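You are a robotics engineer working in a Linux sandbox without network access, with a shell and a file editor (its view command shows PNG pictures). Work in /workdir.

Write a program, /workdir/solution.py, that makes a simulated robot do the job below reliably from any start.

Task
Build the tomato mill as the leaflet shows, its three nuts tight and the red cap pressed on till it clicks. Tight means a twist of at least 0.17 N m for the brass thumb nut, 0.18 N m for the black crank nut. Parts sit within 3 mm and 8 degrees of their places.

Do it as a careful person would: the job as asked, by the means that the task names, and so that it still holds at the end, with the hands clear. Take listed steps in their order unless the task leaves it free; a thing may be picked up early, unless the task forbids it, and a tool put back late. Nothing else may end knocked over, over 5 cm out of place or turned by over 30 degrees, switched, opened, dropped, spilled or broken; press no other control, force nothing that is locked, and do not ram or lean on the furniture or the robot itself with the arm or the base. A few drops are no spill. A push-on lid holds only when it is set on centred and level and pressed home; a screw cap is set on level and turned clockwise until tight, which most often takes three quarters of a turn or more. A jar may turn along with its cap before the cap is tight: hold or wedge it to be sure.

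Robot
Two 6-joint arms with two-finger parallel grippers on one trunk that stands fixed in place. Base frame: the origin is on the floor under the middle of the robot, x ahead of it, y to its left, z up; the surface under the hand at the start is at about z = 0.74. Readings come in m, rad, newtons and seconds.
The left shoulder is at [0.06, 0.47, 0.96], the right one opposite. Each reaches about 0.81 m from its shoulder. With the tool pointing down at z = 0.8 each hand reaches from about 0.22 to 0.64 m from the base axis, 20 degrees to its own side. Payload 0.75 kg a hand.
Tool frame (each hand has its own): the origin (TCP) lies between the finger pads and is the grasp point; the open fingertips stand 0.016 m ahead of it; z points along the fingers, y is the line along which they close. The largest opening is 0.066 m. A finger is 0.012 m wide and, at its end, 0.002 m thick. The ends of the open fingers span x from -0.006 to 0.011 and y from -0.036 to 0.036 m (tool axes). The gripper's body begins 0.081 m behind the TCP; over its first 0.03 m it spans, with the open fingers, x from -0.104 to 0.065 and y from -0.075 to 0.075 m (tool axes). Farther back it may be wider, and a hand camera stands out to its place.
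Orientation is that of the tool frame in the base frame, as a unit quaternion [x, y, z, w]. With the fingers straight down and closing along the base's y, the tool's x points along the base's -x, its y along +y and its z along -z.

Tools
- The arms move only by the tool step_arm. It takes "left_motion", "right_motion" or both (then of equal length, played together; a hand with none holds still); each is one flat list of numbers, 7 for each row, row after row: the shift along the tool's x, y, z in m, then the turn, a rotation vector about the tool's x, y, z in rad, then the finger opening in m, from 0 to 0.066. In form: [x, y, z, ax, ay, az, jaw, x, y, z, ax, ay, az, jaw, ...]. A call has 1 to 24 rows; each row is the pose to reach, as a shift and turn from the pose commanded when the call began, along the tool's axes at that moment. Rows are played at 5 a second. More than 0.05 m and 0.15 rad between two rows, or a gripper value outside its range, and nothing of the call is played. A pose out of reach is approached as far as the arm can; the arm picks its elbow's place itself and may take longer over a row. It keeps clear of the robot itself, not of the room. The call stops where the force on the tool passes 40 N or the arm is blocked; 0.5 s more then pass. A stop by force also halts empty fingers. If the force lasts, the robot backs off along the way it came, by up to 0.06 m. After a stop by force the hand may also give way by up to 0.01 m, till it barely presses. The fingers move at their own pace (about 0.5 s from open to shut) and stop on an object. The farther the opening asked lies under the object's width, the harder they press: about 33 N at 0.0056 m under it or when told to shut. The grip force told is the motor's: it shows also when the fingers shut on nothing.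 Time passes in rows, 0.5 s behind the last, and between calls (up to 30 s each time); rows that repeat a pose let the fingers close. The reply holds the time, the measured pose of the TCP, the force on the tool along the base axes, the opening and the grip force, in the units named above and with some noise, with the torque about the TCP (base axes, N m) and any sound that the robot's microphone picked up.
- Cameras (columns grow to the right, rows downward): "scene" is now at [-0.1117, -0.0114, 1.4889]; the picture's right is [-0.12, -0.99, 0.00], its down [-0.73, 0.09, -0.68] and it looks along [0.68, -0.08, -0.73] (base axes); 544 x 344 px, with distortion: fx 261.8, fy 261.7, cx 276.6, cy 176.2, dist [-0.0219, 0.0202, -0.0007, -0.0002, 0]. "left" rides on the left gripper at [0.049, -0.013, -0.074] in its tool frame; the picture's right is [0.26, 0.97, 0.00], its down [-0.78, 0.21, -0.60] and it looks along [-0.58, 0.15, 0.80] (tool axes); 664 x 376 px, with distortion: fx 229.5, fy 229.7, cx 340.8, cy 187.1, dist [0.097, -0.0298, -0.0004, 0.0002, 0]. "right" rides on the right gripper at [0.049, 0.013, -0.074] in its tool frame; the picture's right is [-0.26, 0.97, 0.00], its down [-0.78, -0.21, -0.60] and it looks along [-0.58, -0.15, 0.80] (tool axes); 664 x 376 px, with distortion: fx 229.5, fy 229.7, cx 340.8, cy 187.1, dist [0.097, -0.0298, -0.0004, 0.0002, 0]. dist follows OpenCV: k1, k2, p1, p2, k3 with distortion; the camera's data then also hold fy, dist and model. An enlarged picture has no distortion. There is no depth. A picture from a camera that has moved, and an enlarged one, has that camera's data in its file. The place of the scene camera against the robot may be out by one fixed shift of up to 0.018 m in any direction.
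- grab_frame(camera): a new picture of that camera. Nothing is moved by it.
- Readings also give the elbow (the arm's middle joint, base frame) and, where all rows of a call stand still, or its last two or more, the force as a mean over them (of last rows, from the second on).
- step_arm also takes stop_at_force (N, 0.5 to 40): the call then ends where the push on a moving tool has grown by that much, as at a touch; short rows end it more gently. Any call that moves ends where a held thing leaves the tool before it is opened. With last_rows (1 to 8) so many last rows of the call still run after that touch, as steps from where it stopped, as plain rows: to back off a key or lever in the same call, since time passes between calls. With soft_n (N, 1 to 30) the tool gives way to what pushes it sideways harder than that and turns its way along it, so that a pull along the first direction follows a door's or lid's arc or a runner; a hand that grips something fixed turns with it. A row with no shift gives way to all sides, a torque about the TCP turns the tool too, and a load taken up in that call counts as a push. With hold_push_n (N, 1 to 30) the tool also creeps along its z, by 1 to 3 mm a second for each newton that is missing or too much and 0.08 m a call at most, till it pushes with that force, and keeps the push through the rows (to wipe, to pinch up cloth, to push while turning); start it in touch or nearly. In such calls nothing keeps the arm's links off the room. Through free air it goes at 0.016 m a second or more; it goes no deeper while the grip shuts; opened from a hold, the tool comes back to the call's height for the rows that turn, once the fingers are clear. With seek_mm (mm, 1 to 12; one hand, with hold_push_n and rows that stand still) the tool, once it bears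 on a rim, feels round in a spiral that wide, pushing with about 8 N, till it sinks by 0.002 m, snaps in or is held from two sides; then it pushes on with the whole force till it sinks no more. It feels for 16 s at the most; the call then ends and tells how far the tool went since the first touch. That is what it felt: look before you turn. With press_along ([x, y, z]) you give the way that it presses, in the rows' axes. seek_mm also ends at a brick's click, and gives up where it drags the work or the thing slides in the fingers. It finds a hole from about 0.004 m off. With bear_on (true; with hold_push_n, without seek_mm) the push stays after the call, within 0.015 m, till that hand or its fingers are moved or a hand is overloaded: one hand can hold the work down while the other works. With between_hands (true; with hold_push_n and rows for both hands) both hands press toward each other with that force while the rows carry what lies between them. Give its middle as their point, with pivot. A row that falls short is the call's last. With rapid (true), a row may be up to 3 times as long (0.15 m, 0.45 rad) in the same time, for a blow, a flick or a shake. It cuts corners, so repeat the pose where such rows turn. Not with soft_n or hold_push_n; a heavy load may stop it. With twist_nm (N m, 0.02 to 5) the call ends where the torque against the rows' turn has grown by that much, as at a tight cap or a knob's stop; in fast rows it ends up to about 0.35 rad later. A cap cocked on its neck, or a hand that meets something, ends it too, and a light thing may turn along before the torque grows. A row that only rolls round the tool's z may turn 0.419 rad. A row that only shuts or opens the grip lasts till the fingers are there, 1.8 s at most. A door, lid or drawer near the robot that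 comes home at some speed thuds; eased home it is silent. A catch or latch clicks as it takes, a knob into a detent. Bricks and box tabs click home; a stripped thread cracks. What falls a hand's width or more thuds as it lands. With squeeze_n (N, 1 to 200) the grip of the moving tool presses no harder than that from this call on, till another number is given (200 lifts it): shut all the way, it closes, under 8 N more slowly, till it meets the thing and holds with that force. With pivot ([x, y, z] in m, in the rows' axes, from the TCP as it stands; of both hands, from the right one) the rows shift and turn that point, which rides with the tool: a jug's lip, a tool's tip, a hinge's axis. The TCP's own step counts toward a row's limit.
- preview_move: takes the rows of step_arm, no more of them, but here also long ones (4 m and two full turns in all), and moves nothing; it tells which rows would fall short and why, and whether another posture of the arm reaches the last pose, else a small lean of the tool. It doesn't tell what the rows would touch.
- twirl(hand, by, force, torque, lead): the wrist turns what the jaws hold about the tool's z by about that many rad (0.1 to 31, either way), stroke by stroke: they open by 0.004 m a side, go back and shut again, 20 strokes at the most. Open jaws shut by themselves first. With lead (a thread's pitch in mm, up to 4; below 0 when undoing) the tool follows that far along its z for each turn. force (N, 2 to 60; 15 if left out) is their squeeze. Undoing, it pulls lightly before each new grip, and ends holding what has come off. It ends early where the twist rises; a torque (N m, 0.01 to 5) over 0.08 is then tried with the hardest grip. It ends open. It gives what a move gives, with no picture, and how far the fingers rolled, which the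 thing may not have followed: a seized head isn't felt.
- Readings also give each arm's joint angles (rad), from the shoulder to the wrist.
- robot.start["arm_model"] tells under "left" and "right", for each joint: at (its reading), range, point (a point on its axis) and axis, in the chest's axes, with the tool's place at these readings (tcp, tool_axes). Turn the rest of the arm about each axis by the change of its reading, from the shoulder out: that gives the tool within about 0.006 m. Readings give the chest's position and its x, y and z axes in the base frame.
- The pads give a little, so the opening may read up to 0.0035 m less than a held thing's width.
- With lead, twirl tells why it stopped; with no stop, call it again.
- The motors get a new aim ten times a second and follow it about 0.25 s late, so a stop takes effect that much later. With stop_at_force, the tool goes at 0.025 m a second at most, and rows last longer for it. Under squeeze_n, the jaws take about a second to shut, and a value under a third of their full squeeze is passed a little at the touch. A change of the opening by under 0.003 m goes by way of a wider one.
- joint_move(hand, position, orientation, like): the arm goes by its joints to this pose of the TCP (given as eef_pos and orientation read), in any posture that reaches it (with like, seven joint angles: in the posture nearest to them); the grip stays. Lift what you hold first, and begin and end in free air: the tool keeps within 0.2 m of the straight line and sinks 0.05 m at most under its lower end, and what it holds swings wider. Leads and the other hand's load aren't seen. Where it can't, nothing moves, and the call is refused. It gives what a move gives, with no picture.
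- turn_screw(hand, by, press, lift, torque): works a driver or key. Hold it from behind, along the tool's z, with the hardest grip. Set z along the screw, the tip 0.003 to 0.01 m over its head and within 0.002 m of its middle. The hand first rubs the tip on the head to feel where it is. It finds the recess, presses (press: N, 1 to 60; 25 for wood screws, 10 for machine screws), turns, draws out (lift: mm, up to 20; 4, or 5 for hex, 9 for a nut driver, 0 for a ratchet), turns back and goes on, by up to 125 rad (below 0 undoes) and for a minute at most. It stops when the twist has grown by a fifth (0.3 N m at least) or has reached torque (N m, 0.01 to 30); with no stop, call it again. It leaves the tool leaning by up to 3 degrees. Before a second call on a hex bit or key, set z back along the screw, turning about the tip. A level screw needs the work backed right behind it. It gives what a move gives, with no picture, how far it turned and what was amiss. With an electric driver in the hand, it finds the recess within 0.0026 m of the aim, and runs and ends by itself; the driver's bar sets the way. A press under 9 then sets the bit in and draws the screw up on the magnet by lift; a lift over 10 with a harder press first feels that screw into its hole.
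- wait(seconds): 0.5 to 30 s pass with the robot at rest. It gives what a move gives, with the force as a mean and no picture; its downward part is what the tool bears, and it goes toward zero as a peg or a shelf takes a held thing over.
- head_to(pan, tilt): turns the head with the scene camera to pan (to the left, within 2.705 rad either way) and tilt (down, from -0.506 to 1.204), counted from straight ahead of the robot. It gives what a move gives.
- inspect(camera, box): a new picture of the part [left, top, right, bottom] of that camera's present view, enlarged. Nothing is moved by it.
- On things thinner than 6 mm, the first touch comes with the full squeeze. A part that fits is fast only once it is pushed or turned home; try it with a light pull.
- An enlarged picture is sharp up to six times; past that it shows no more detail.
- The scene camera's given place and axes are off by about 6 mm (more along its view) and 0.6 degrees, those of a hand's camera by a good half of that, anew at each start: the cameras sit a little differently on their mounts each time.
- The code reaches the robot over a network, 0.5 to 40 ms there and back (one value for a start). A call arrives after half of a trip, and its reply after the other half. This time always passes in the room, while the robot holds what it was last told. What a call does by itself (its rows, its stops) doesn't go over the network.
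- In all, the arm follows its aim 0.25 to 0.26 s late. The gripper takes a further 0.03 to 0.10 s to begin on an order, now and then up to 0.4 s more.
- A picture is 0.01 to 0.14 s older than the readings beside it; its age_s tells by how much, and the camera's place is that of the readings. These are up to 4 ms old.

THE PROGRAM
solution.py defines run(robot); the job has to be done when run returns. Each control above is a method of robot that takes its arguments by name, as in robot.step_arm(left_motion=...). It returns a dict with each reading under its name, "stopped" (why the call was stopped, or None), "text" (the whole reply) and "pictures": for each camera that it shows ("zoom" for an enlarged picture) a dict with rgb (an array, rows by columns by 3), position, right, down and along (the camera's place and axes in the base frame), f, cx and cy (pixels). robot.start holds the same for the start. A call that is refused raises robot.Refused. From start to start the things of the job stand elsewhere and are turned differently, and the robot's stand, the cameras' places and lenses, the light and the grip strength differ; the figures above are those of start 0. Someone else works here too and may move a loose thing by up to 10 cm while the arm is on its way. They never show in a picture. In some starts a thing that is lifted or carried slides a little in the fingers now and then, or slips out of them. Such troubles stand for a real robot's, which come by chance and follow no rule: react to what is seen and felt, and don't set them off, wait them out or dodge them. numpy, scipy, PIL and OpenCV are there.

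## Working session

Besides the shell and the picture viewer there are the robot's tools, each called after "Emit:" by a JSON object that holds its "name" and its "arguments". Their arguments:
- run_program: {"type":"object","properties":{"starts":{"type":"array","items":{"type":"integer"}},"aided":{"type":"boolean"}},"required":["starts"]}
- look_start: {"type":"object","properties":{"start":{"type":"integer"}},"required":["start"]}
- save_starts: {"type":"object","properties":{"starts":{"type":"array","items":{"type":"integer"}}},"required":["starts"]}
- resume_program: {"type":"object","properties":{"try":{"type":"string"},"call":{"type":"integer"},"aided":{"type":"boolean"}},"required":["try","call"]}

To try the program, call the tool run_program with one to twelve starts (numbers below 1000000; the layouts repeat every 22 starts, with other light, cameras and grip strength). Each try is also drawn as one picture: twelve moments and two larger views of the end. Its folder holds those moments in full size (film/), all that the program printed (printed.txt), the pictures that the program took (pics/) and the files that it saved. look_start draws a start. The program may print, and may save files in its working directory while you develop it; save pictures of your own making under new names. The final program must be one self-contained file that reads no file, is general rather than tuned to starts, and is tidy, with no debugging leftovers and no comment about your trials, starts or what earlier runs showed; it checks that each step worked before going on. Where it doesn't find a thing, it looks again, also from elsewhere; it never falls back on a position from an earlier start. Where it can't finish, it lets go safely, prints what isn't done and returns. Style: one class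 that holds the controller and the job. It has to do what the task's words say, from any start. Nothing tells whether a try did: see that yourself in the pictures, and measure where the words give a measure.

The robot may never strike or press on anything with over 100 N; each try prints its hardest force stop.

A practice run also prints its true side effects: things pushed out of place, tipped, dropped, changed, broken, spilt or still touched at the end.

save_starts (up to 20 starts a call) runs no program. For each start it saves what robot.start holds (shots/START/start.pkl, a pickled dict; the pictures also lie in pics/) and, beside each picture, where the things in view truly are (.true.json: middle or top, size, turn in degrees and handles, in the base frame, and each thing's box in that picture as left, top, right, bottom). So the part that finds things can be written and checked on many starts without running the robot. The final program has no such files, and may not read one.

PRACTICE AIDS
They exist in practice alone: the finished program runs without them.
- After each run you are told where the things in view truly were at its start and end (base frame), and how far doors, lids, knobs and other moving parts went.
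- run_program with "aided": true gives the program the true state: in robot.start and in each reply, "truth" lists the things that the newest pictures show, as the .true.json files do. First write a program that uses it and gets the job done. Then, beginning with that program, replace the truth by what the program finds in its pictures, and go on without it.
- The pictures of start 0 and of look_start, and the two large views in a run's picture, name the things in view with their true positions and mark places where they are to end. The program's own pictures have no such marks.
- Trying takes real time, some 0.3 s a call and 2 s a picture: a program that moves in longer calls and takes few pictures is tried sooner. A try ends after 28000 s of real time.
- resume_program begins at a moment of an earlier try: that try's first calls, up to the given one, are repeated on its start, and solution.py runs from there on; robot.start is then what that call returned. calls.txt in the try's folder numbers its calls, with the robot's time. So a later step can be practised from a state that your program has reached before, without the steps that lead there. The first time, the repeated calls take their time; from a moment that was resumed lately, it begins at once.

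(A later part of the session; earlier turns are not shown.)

```bash
cd /workdir; W=220 ./lg 028_start34 60 110 | head -60; ls runs/028_start34 runs/028_start34/ov | head -120 | tr '\n' ' '
```

```text
67  lay_out
67  move_aside bridge [370.7 -39.4 739.9]
67  -> False
67  move_aside second brass nut [370.7 -39.4 739.9]
67  pick second brass nut right G(tilt 0.30)
71  see r brass*0 0.81/134 -0.5 0.7 -1.9 0.1 -0.1 0
73  see r stand 1.00/108 ; NO bridge 0.43/101 0.2 0.4 -2.6 0 0.2 0.1; brass 0.73/51 0.4 0.1 -1 0 0 -0; grip 1.00/51
75  see r brass 0.81/205 0.9 0.6 -1 -0.2 -0.2 -0
75  settle 1 [ 0.6 -0.2 1.1 0.2 -0.4 0.4]
78  settle 2 [ 0.1 0.3 0.9 0.1 0. -0.2]
81  see r brass*1 0.85/158 1.7 1 -0.9 0.2 -0.5 0.2
81  put_down right [ 378. -225. 740.] 0.0429
82  ! stopped in row 8 (right hand): the held thing left the tool; the commanded pose is now the measured one []
82  TROUBLE Trouble the right arm was stopped: stopped in row 8 (right hand): the held thing left the tool; the commanded pose is now the measured one
82  back_off left
82  back_off right
84  sync [-0. -0. 15. 1. -6. 0.]
85  regain second brass nut
92  lay_out
92  move_aside bridge [370.7 -39.5 740. ]
92  -> False
92  move_aside black nut [370.7 -39.5 740. ]
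92  pick black nut right G(tilt 0.00)
96  see r black*0 0.68/148 1.1 1.9 -0.3 0 0 0
98  see r stand 0.95/304 -1.2 -0.2 1.2 0 -0.2 -0; rotor 0.85/20 ; crank 0.93/104 ; black 0.85/59 0.4 0.1 -1.3 0 -0 0
100  see r black 0.69/219 1.1 0.8 -3 0 0.1 0
100  settle 1 [ 0.6 -0.4 0.8 0. -0.2 -0.4]
101  settle 0 [0.1 0.3 0.9 0.1 0. 0.2]
104  see r black*0 0.73/173 1.8 1.9 -2.1 0 -0.1 0
104  put_down right [ 279. -175. 740.] 0.0455
108  see r black*0 0.69/173 1 0.8 -2.1 0.1 -0 0
runs/028_start34: calls.txt ck_0067_survey.pkl ck_0162_lay_out.pkl ck_0179_fetch_bowl.pkl ck_0220_mount_bowl.pkl ck_0234_fetch_hopper.pkl ck_0301_mount_hopper.pkl ck_0316_fetch_sieve.pkl ck_0358_mount_sieve.pkl ck_0373_fetch_rotor.pkl ck_0426_mount_rotor.pkl film film.png log.txt ov pics printed.txt solution.py trace.pkl  runs/028_start34/ov: 0071_right.jpg 0072_right.jpg 0074_right.jpg 0081_right.jpg 0096_right.jpg 0097_right.jpg 0099_right.jpg 0104_right.jpg 0107_right.jpg 0112_right.jpg 0116_right.jpg 0117_right.jpg 0119_right.jpg 0140_right.jpg 0144_right.jpg 0145_right.jpg 0147_right.jpg 0162_right.jpg 0168_left.jpg 0169_left.jpg 0171_left.jpg 0179_left.jpg 0187_right.jpg 0188_left.jpg 0189_right.jpg 0191_left.jpg 0192_right.jpg 0213_left.jpg 0214_right.jpg 0219_left.jpg 0220_right.jpg 0226_right.jpg 0227_right.jpg 0229_right.jpg 0234_right.jpg 0242_left.jpg 0243_right.jpg 0244_left.jpg 0246_right.jpg 0247_left.jpg 0285_right.jpg 0286_left.jpg 0294_right.jpg 0295_left.jpg 0300_left.jpg 0301_right.jpg 0308_left.jpg 0309_left.jpg 0311_left.jpg 0316_left.jpg 0324_right.jpg 0325_left.jpg 0326_right.jpg 0328_left.jpg 0329_right.jpg 0351_left.jpg 0352_right.jpg 0357_left.jpg 0358_right.jpg 0364_left.jpg 0365_left.jpg 0367_left.jpg 0373_left.jpg 0380_right.jpg 0381_left.jpg 0382_right.jpg 0384_left.jpg 0385_right.jpg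 0419_left.jpg 0420_right.jpg 0425_left.jpg 0426_right.jpg 0432_right.jpg 0433_right.jpg 0435_right.jpg 0441_right.jpg 0444_right.jpg 0449_right.jpg 0453_right.jpg 0454_right.jpg 0456_right.jpg 0462_right.jpg 0465_right.jpg 0470_right.jpg 0474_right.jpg 0488_right.jpg 0489_right.jpg 0491_right.jpg 0496_right.jpg 0499_right.jpg 0504_right.jpg 0508_right.jpg 0509_right.jpg 0511_right.jpg 0516_right.jpg 0519_right.jpg 0524_right.jpg 
```

```bash
cd /workdir; for r in 022_start18 022_start3 022_start6 028_start23; do echo == $r; grep -B7 -A2 "left the tool" runs/$r/log.txt | cut -c1-170 | grep -v "joints allow a turn about the tool's z of: \[[^]]*\] \[" | tail -14; done; ls runs/028_start34/pics | head -100 | tail -50 | tr '\n' ' '
```

```text
== 022_start18
 641  853.2       settle 8 [-0.   0.3 -0.1 -0.3 -0.1  0.1]
 643  856.3       ! right joints allow a turn about the tool's z of: [2.967, -3.142] / stopped in row 8 (right hand): the held thing left the tool; the commanded pose is 
 643  856.3       TROUBLE Trouble the right arm was stopped: stopped in row 8 (right hand): the held thing left the tool; the commanded pose is now the measured one
 643  856.3 back_off left
== 022_start3
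 684  875.3       settle 4 [ 0.2  0.2 -0.   0.1 -0.2  0.1]
 686  878.1       ! left joints allow a turn about the tool's z of: [2.967, -2.967] / stopped in row 7 (left hand): the held thing left the tool; the commanded pose is no
 686  878.1       TROUBLE Trouble the left arm was stopped: stopped in row 7 (left hand): the held thing left the tool; the commanded pose is now the measured one
 686  878.1 back_off right
== 022_start6
 789 1085.0     roll 2.38 {'twist_nm': 0.12, 'squeeze_n': 14} lag 0.000 twist -0.02  F [-5.5 -5.5 -1.6] w 0.0 ['off [-0.3 -0.3 -0.8] tilt 0.7 yaw -21.8']
 790 1085.9     ! right joints allow a turn about the tool's z of: [3.316, -2.618] / stops so far: 3 ["right joints allow a turn about the tool's z of", 'stops so far']
--
 821 1123.3       ! right joints allow a turn about the tool's z of: [3.142, -2.967] / stops so far: 3 ["right joints allow a turn about the tool's z of", 'stops so far']
 822 1124.2       ! right joints allow a turn about the tool's z of: [3.142, -2.967] / stops so far: 3 ["right joints allow a turn about the tool's z of", 'stops so far']
 823 1125.2       ! right joints allow a turn about the tool's z of: [3.142, -2.967] / stops so far: 3 ["right joints allow a turn about the tool's z of", 'stops so far']
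 824 1126.1       ! right joints allow a turn about the tool's z of: [3.142, -2.967] / stops so far: 3 ["right joints allow a turn about the tool's z of", 'stops so far']
 825 1127.0       ! right joints allow a turn about the tool's z of: [3.142, -2.967] / stops so far: 3 ["right joints allow a turn about the tool's z of", 'stops so far']
 825 1127.0       settle 4 [-0.4  0.3  1.   0.2  0.1 -0. ]
 826 1127.9       ! right joints allow a turn about the tool's z of: [3.142, -2.967] / stops so far: 3 ["right joints allow a turn about the tool's z of", 'stops so far']
 827 1130.0       ! right joints allow a turn about the tool's z of: [3.142, -2.967] / stops so far: 3 / stopped in row 8 (right hand): the held thing left the tool; the 
 827 1130.0       TROUBLE Trouble the right arm was stopped: stopped in row 8 (right hand): the held thing left the tool; the commanded pose is now the measured one
 827 1130.0 back_off left
 828 1130.9   ! left joints allow a turn about the tool's z of: [2.967, -2.967] / stops so far: 3 ["left joints allow a turn about the tool's z of", 'stops so far']
== 028_start23
 637  903.6   fetch second brass nut
 637  903.6     pick second brass nut right G(tilt 0.00)
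 643  917.7       see r brass*0 0.84/133 0.5 0 -0.8 0.1 -0.1 0
 645  920.0       see r crank 0.90/73 ; brass 0.79/52 
 647  921.3       see r brass 0.89/205 
 647  921.3       settle 1 [ 0.  -0.  -0.9 -0.2 -0.   0.1]
 648  923.3       settle 0 [-0.6 -0.3  0.  -0.1  0.1  0.1]
 650  926.4       ! stopped in row 9 (right hand): the held thing left the tool; the commanded pose is now the measured one []
 650  926.4       TROUBLE Trouble the right arm was stopped: stopped in row 9 (right hand): the held thing left the tool; the commanded pose is now the measured one
 650  926.4 back_off left
 650  926.4 back_off right
108_zoom.json 108_zoom.png 109_zoom.json 109_zoom.png 110_zoom.json 110_zoom.png 111_zoom.json 111_zoom.png 116_zoom.json 116_zoom.png 117_zoom.json 117_zoom.png 119_zoom.json 119_zoom.png 125_zoom.json 125_zoom.png 128_zoom.json 128_zoom.png 134_zoom.json 134_zoom.png 139_zoom.json 139_zoom.png 140_zoom.json 140_zoom.png 142_zoom.json 142_zoom.png 165_zoom.json 165_zoom.png 170_zoom.json 170_zoom.png 171_zoom.json 171_zoom.png 173_zoom.json 173_zoom.png 189_zoom.json 189_zoom.png 196_zoom.json 196_zoom.png 197_zoom.json 197_zoom.png 199_zoom.json 199_zoom.png 208_zoom.json 208_zoom.png 216_zoom.json 216_zoom.png 217_zoom.json 217_zoom.png 218_zoom.json 218_zoom.png 
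```

```bash
cd /workdir; ls runs/028_start34/pics | head -20 | tr '\n' ' '; head -14 runs/028_start34/calls.txt | cut -c1-160; sed -n 84,94p runs/028_start34/calls.txt | cut -c1-160; cat mont.py
```

```text
000_left.json 000_left.png 000_right.json 000_right.png 000_scene.json 000_scene.png 007_zoom.json 007_zoom.png 008_zoom.json 008_zoom.png 009_zoom.json 009_zoom.png 010_zoom.json 010_zoom.png 014_zoom.json 014_zoom.png 017_zoom.json 017_zoom.png 021_zoom.json 021_zoom.png 1 3.4 s step_arm
2 4.1 s joint_move
3 6.8 s step_arm
4 7.6 s joint_move
5 8.7 s head_to
6 8.7 s inspect
7 8.8 s inspect
8 8.9 s inspect
9 9.1 s inspect
10 18.5 s step_arm
11 19.2 s joint_move
12 19.3 s inspect
13 22.4 s step_arm
14 23.1 s joint_move
84 126.2 s joint_move
85 127.9 s step_arm
86 131.3 s step_arm
87 132.0 s joint_move
88 133.0 s head_to
89 133.0 s inspect
90 133.1 s inspect
91 133.3 s inspect
92 133.5 s inspect
93 136.1 s step_arm
94 139.3 s step_arm
import sys, cv2, numpy as np
def mont(files, out, cols=2, scale=1.0, label=True):
    ims=[cv2.imread(f) if isinstance(f,str) else f for f in files]
    ims=[cv2.resize(i,None,fx=scale,fy=scale,interpolation=cv2.INTER_CUBIC if scale>1 else cv2.INTER_AREA) for i in ims]
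    h=max(i.shape[0] for i in ims); w=max(i.shape[1] for i in ims)
    rows=(len(ims)+cols-1)//cols
    M=np.zeros((rows*h,cols*w,3),np.uint8)
    for k,i in enumerate(ims):
        y,x=k//cols*h,k%cols*w
        M[y:y+i.shape[0],x:x+i.shape[1]]=i
        if label and isinstance(files[k],str): cv2.putText(M,files[k].split('/')[-1][:-4],(x+3,y+12),0,0.4,(0,255,255),1)
    cv2.imwrite(out,M)
if __name__=='__main__':
    mont(sys.argv[4:],sys.argv[1],int(sys.argv[2]),float(sys.argv[3]))
```

```bash
cd /workdir; P=runs/028_start34/pics; python mont.py v/a.jpg 2 1.3 $P/008_zoom.png $P/009_zoom.png $P/091_zoom.png $P/092_zoom.png
```

```text
[ WARN:0@0.022] global loadsave.cpp:275 findDecoder imread_('runs/028_start34/pics/091_zoom.png'): can't open/read file: check file path/integrity
[ WARN:0@0.022] global loadsave.cpp:275 findDecoder imread_('runs/028_start34/pics/092_zoom.png'): can't open/read file: check file path/integrity
Traceback (most recent call last):
  File "/workdir/mont.py", line 14, in <module>
    mont(sys.argv[4:],sys.argv[1],int(sys.argv[2]),float(sys.argv[3]))
    ~~~~^^^^^^^^^^^^^^^^^^^^^^^^^^^^^^^^^^^^^^^^^^^^^^^^^^^^^^^^^^^^^^
  File "/workdir/mont.py", line 4, in mont
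    ims=[cv2.resize(i,None,fx=scale,fy=scale,interpolation=cv2.INTER_CUBIC if scale>1 else cv2.INTER_AREA) for i in ims]
         ~~~~~~~~~~^^^^^^^^^^^^^^^^^^^^^^^^^^^^^^^^^^^^^^^^^^^^^^^^^^^^^^^^^^^^^^^^^^^^^^^^^^^^^^^^^^^^^^^
cv2.error: OpenCV(4.12.0) /io/opencv/modules/imgproc/src/resize.cpp:4208: error: (-215:Assertion failed) !ssize.empty() in function 'resize'
```

View /workdir/v/a.jpg

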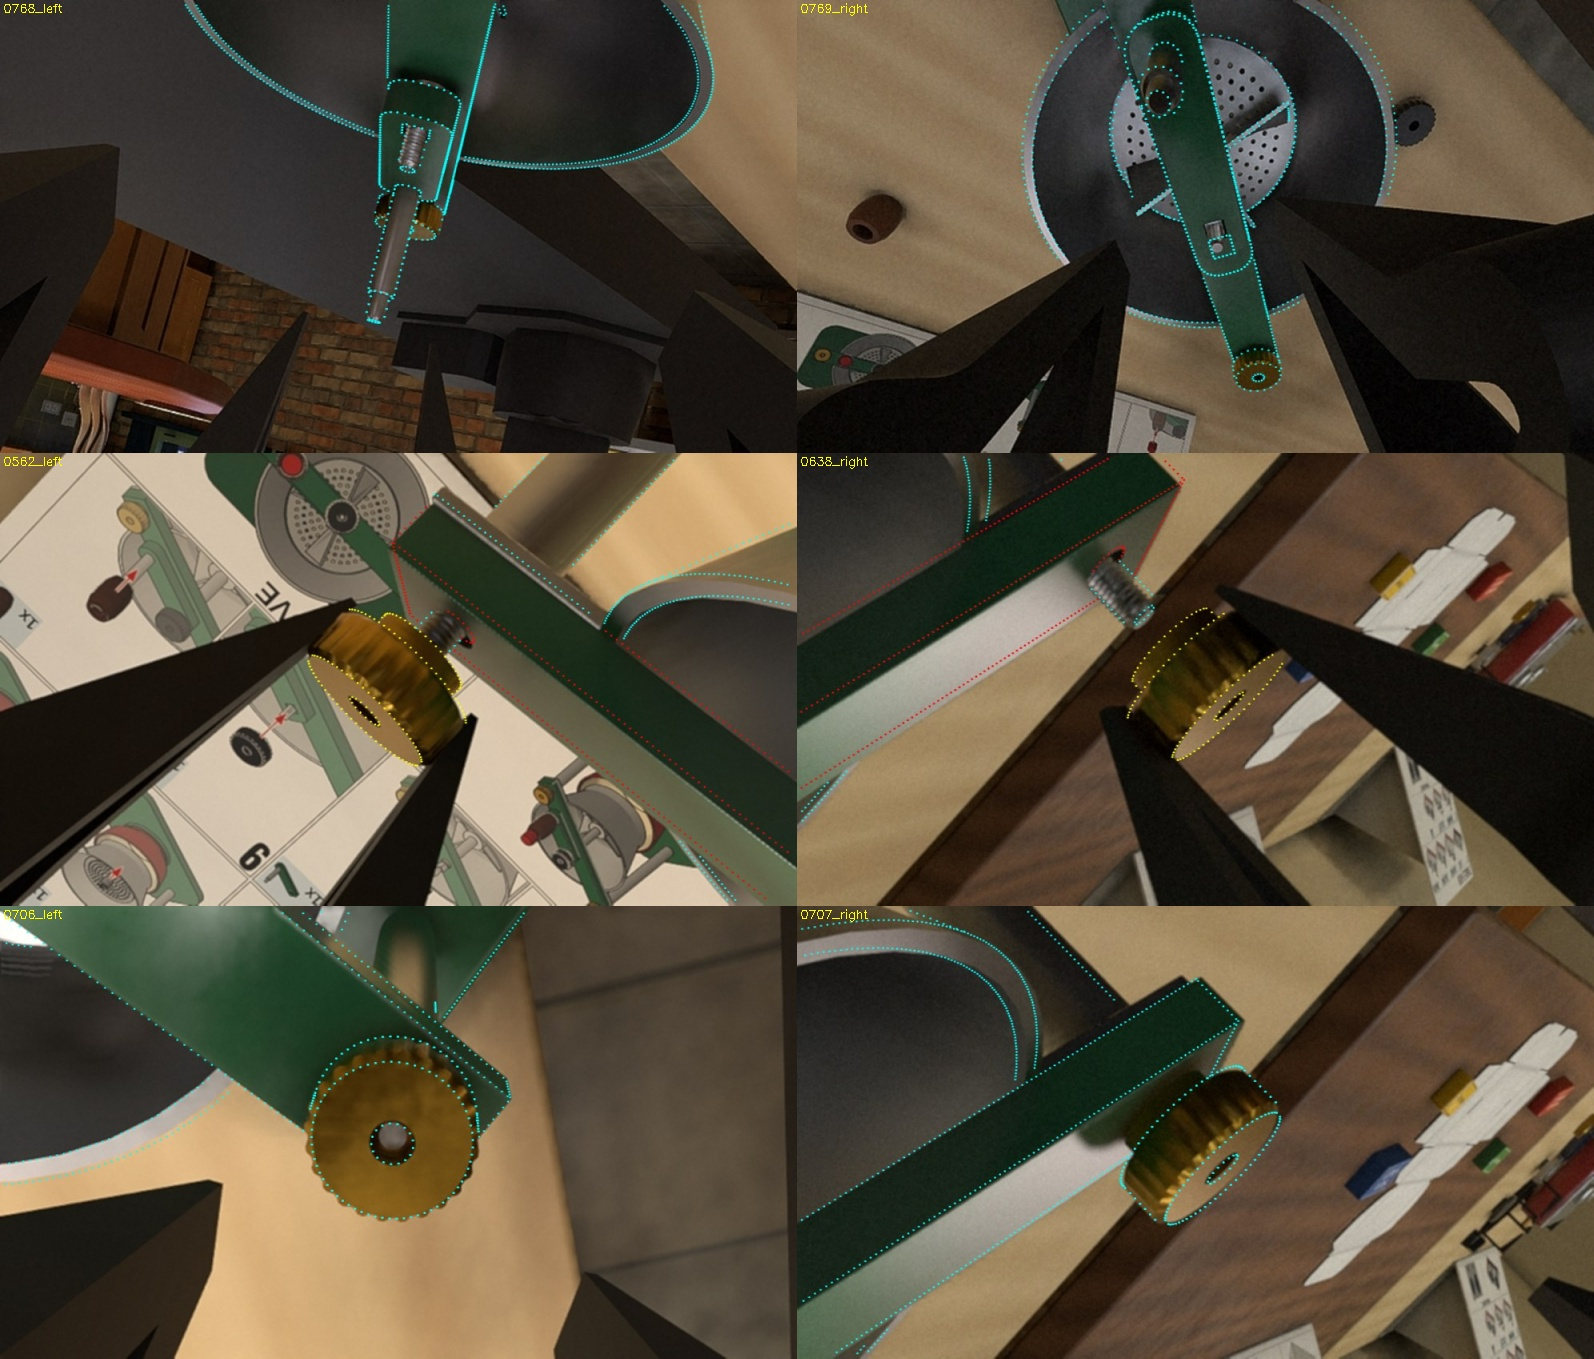

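```bash
cd /workdir; P=runs/028_start34/pics; ls $P | grep png | head -40 | tr '\n' ' '; python mont.py v/a.jpg 2 1.3 $P/008_zoom.png $P/009_zoom.png $P/109_zoom.png $P/110_zoom.png; cat $P/009_zoom.json
```

```text
000_left.png 000_right.png 000_scene.png 007_zoom.png 008_zoom.png 009_zoom.png 010_zoom.png 014_zoom.png 017_zoom.png 021_zoom.png 024_zoom.png 028_zoom.png 032_zoom.png 036_zoom.png 049_zoom.png 053_zoom.png 056_zoom.png 060_zoom.png 063_zoom.png 067_zoom.png 071_zoom.png 086_zoom.png 087_zoom.png 090_zoom.png 098_zoom.png 108_zoom.png 109_zoom.png 110_zoom.png 111_zoom.png 116_zoom.png 117_zoom.png 119_zoom.png 125_zoom.png 128_zoom.png 134_zoom.png 139_zoom.png 140_zoom.png 142_zoom.png 165_zoom.png 170_zoom.png {"position": [-0.1145, 0.0001, 1.484], "right": [0.0007, -1.0, 0.0], "down": [-0.7646, -0.0006, -0.6445], "along": [0.6445, 0.0005, -0.7646], "f": 735.4, "cx": 272.0, "cy": 147.3, "age_s": 0.082}
```

View /workdir/v/a.jpg

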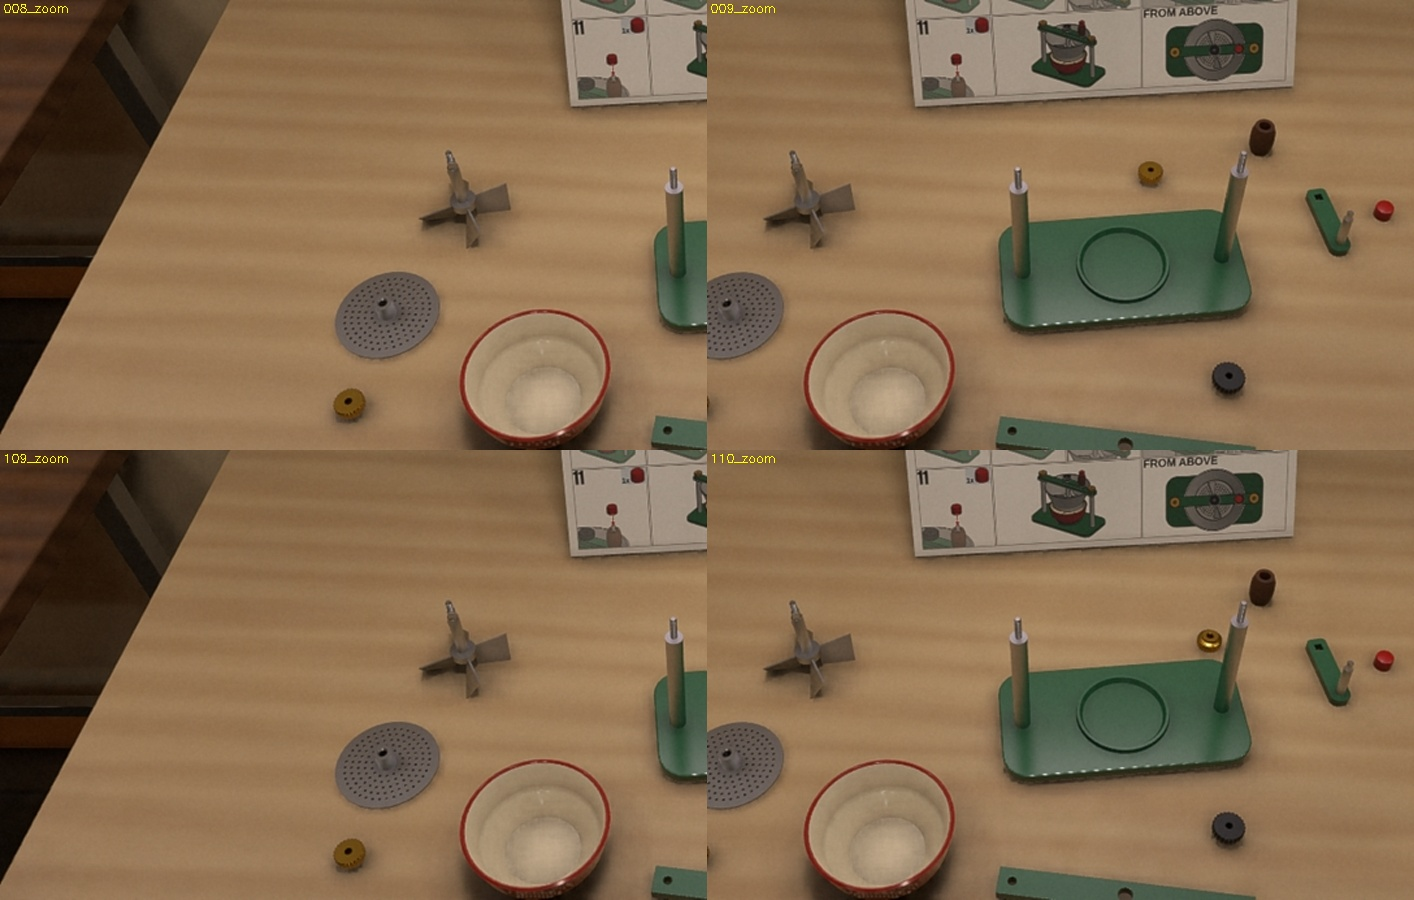

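```bash
cd /workdir; cp -r src /tmp/src_bak5; for r in runs/028_start*; do echo == $r; awk '/ mount /{name=$4" "$5} / seen off/{last=$0} /SITS/{sub(/.*seen /,"",last); sub(/ F .*/,"",last); s=$0; sub(/^ *[0-9]+ +[0-9.]+ +/,"",s); print last " || " s}' $r/log.txt | sed 's/  */ /g' | cut -c1-130; done
```

```text
== runs/028_start22
off [-5.2 3.3 1. ] tilt 0.8 yaw -42.9 || SITS bowl off [-0.7 0.4 1.1] tilt 0.5 yaw -43.1
off [-0.3 2. 0.9] tilt 0.6 yaw 1.3 || SITS hopper off [-1. 0.9 0.8] tilt 0.5 yaw 1.5
off [ 0.7 -1.3 0.1] tilt 0.2 yaw 29.2 || SITS sieve off [ 0.2 -0.6 -0.1] tilt 0.2 yaw 28.8
off [ 0.2 -1.4 -0.9] tilt 0.7 yaw -0.2 || SITS rotor off [ 0.3 -0.5 -0.4] tilt 0.9 yaw 0.2
off [0.3 0.2 0.8] tilt 1.4 yaw -0.2 || SITS bridge off [-0.2 1. 0.6] tilt 0.1 yaw -0.3
off [-0.9 2.4 4.8] tilt 1.4 yaw -4.2 || SITS first brass nut off [-0.6 1.3 -0.1] tilt 0.4 yaw -4.7
off [-0. -0.4 5.9] tilt 0.9 yaw 24.3 || SITS second brass nut off [-0.7 0. 0.4] tilt 1.9 yaw 23.9
off [0.6 0.2 0.4] tilt 0.8 yaw 0.3 || SITS crank off [0.4 0.1 0.3] tilt 2.3 yaw 0.5
off [-0.4 1.9 5. ] tilt 3.8 yaw 14.6 || SITS black nut off [-1. 1.6 0.5] tilt 0.7 yaw 16.5
off [ 0.2 -0.1 -0.2] tilt 3.8 yaw 30.7 || SITS grip off [-0.2 -0.1 -0.1] tilt 2.5 yaw 30.8
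off [-0.2 0.5 1. ] tilt 2.0 yaw -38.7 || SITS cap off [-0.6 -0. -0.2] tilt 3.3 yaw -39.3
== runs/028_start23
off [ 1.7 -0.1 1.4] tilt 0.7 yaw -20.1 || SITS bowl off [ 1.5 -0. 1.3] tilt 0.8 yaw -20.4
off [2.6 0.3 0.8] tilt 2.0 yaw -1.8 || SITS hopper off [ 0.6 -0.4 0.4] tilt 0.1 yaw -0.4
off [ 1.3 -0.3 0.4] tilt 0.3 yaw 30.3 || SITS sieve off [ 0.6 0.3 -0.1] tilt 0.2 yaw 30.2
off [ 8.9 -6.8 0.2] tilt 8.2 yaw 0.1 || SITS rotor off [ 0.3 -0.9 0.1] tilt 0.3 yaw -1.1
off [ 0.2 -1.2 0.6] tilt 1.1 yaw 0.3 || SITS bridge off [ 0.2 -0.8 0.6] tilt 0.8 yaw 0.5
off [-1.1 1.1 5.2] tilt 1.9 yaw -0.1 || SITS first brass nut off [-0.7 1.2 -0.1] tilt 0.6 yaw -0.8
off [-0.1 0.3 5.7] tilt 1.0 yaw 11.4 || SITS second brass nut off [-0.2 0. 0.9] tilt 0.9 yaw 11.5
off [-0.2 0.2 0.1] tilt 1.7 yaw -0.0 || SITS crank off [-0.8 0.2 0.7] tilt 2.9 yaw -0.6
off [-0.9 1.5 5.4] tilt 2.5 yaw -42.5 || SITS black nut off [-2.5 0.9 -0.5] tilt 1.6 yaw -39.0
off [ 0.3 -0.1 -0.4] tilt 1.7 yaw -20.0 || SITS grip off [ 0.1 0. -0.4] tilt 2.1 yaw -20.1
off [-0.2 0. 0.6] tilt 2.6 yaw 30.2 || SITS cap off [-0.4 -0.2 -0.3] tilt 3.0 yaw 30.6
== runs/028_start27
off [ 1.4 -1.2 1.8] tilt 0.1 yaw 29.6 || SITS bowl off [ 1.1 -1. 1. ] tilt 0.0 yaw 29.3
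off [-0.6 -0.4 1.9] tilt 1.1 yaw -1.7 || SITS hopper off [-0.7 0.4 0.6] tilt 0.2 yaw -1.8
off [ 0.4 -1.2 0.4] tilt 1.1 yaw -9.9 || SITS sieve off [-0.3 0.5 0.6] tilt 1.6 yaw -10.0
off [ 0.6 -1. -1.5] tilt 0.5 yaw -0.2 || SITS rotor off [-0.4 0.1 -0.7] tilt 0.0 yaw -0.3
off [-0.7 0.9 1.5] tilt 0.6 yaw -0.1 || SITS bridge off [-1. 0.7 0.5] tilt 1.0 yaw 0.2
off [1.8 0.9 6. ] tilt 1.5 yaw -10.3 || SITS first brass nut off [0.2 0.3 1. ] tilt 1.1 yaw -10.6
off [ 0.8 -0.9 5.9] tilt 1.3 yaw 18.3 || NOT SITS second brass nut off [-0.5 3.5 0.5] tilt 0.9 yaw 17.7
off [ 0.8 -0.9 5.9] tilt 1.3 yaw 18.3 || SITS second brass nut off [-0.8 0.9 0.5] tilt 0.2 yaw 18.6
off [-0.3 0. 0.9] tilt 0.9 yaw 0.6 || SITS crank off [-0.5 0.2 0.8] tilt 2.4 yaw 0.0
off [ 0.3 -0.8 4.7] tilt 0.7 yaw 20.6 || SITS black nut off [-0.6 -0.9 -0.7] tilt 0.2 yaw 21.1
off [-0.4 -1. -0.1] tilt 1.6 yaw -11.0 || SITS grip off [-0.4 -0.8 -0.1] tilt 1.2 yaw -10.8
off [0.7 0.3 1.2] tilt 1.8 yaw -20.8 || SITS cap off [-0.2 -0.4 -0.9] tilt 2.4 yaw -19.9
== runs/028_start28
off [-0.4 -1.3 0.9] tilt 0.8 yaw -30.5 || NOT SITS bowl off [ 0.5 -3.9 1. ] tilt 1.0 yaw -30.2
off [-0.4 0.2 0.7] tilt 0.4 yaw -39.5 || SITS bowl off [0.6 0.4 0.2] tilt 0.1 yaw -39.4
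off [-2.4 0.3 1.2] tilt 0.5 yaw 5.2 || SITS hopper off [-1.2 0.1 0.4] tilt 0.3 yaw 6.7
off [0.5 0.6 0.5] tilt 0.2 yaw -9.9 || SITS sieve off [ 0.1 0.4 -0.1] tilt 0.2 yaw -9.6
off [ 3.2 -4.5 -0.8] tilt 3.8 yaw -2.0 || SITS rotor off [ 0.6 -0.8 -0.3] tilt 0.4 yaw -1.8
off [ 0.6 -0.6 0.7] tilt 0.1 yaw -0.3 || SITS bridge off [ 0.4 -0.8 0.7] tilt 0.5 yaw -0.4
off [-0.2 2. 5.4] tilt 0.9 yaw 4.4 || SITS first brass nut off [0.4 1.4 0.3] tilt 0.5 yaw 4.2
off [-0.3 -1.4 5.9] tilt 0.7 yaw -34.4 || SITS second brass nut off [-0.9 -0.8 -0.7] tilt 0.6 yaw -34.5
off [1.2 0.5 0.2] tilt 1.1 yaw -0.1 || SITS crank off [0.7 0.5 1.7] tilt 2.9 yaw 0.2
off [-0.3 0.1 4.8] tilt 1.0 yaw 29.8 || SITS black nut off [-0.2 0.5 -0.3] tilt 3.2 yaw 28.7
off [-0.3 -0.2 -0. ] tilt 1.6 yaw 40.7 || SITS grip off [-0.3 -0.5 0.1] tilt 0.9 yaw 40.8
off [0.1 0.2 0.9] tilt 0.9 yaw 31.6 || SITS cap off [-0.1 -0.4 -0.8] tilt 2.6 yaw 32.4
== runs/028_start34
off [ 1.9 -1.6 2.5] tilt 1.2 yaw 20.6 || SITS bowl off [ 0.8 -0.4 1.4] tilt 0.1 yaw 20.3
off [-0.1 1.7 2. ] tilt 0.6 yaw 0.4 || SITS hopper off [-0.2 -0.3 0.7] tilt 0.2 yaw -0.4
off [ 0.4 -1. 0.3] tilt 0.2 yaw -40.5 || SITS sieve off [ 0. -0.2 -0.1] tilt 0.2 yaw -40.7
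off [ 0.8 -4.5 -1.1] tilt 2.5 yaw -0.6 || SITS rotor off [ 0.9 -0.7 0.9] tilt 0.7 yaw -0.4
== runs/028_start38
off [ 0.9 -0.7 1.7] tilt 0.4 yaw 39.8 || SITS bowl off [ 0.6 -0.5 1.5] tilt 0.4 yaw 39.7
off [0.9 0.4 1.3] tilt 0.5 yaw 0.9 || SITS hopper off [0.3 0.1 0.6] tilt 0.3 yaw 1.0
off [-0.8 0.6 0.1] tilt 0.6 yaw -10.3 || SITS sieve off [-0.6 0.5 0.6] tilt 0.7 yaw -10.6
off [ 2.9 -2.1 -1.1] tilt 1.5 yaw -0.4 || SITS rotor off [ 0.4 -0.2 -1.2] tilt 1.6 yaw -0.2
off [ 0.7 -0.1 1.3] tilt 0.5 yaw 0.4 || SITS bridge off [ 0.1 -0. 0.4] tilt 0.4 yaw 0.6
off [-2.5 1. 4.9] tilt 2.5 yaw -30.9 || SITS first brass nut off [-0.6 0. 0.1] tilt 0.5 yaw -31.5
off [-0.1 0.2 5.6] tilt 1.1 yaw 39.9 || SITS second brass nut off [-0.4 1.1 0.3] tilt 0.1 yaw 39.7
off [0.3 0.9 0.4] tilt 0.9 yaw -0.3 || NOT SITS crank off [-1.6 1.2 12.3] tilt 4.4 yaw 1.3
```

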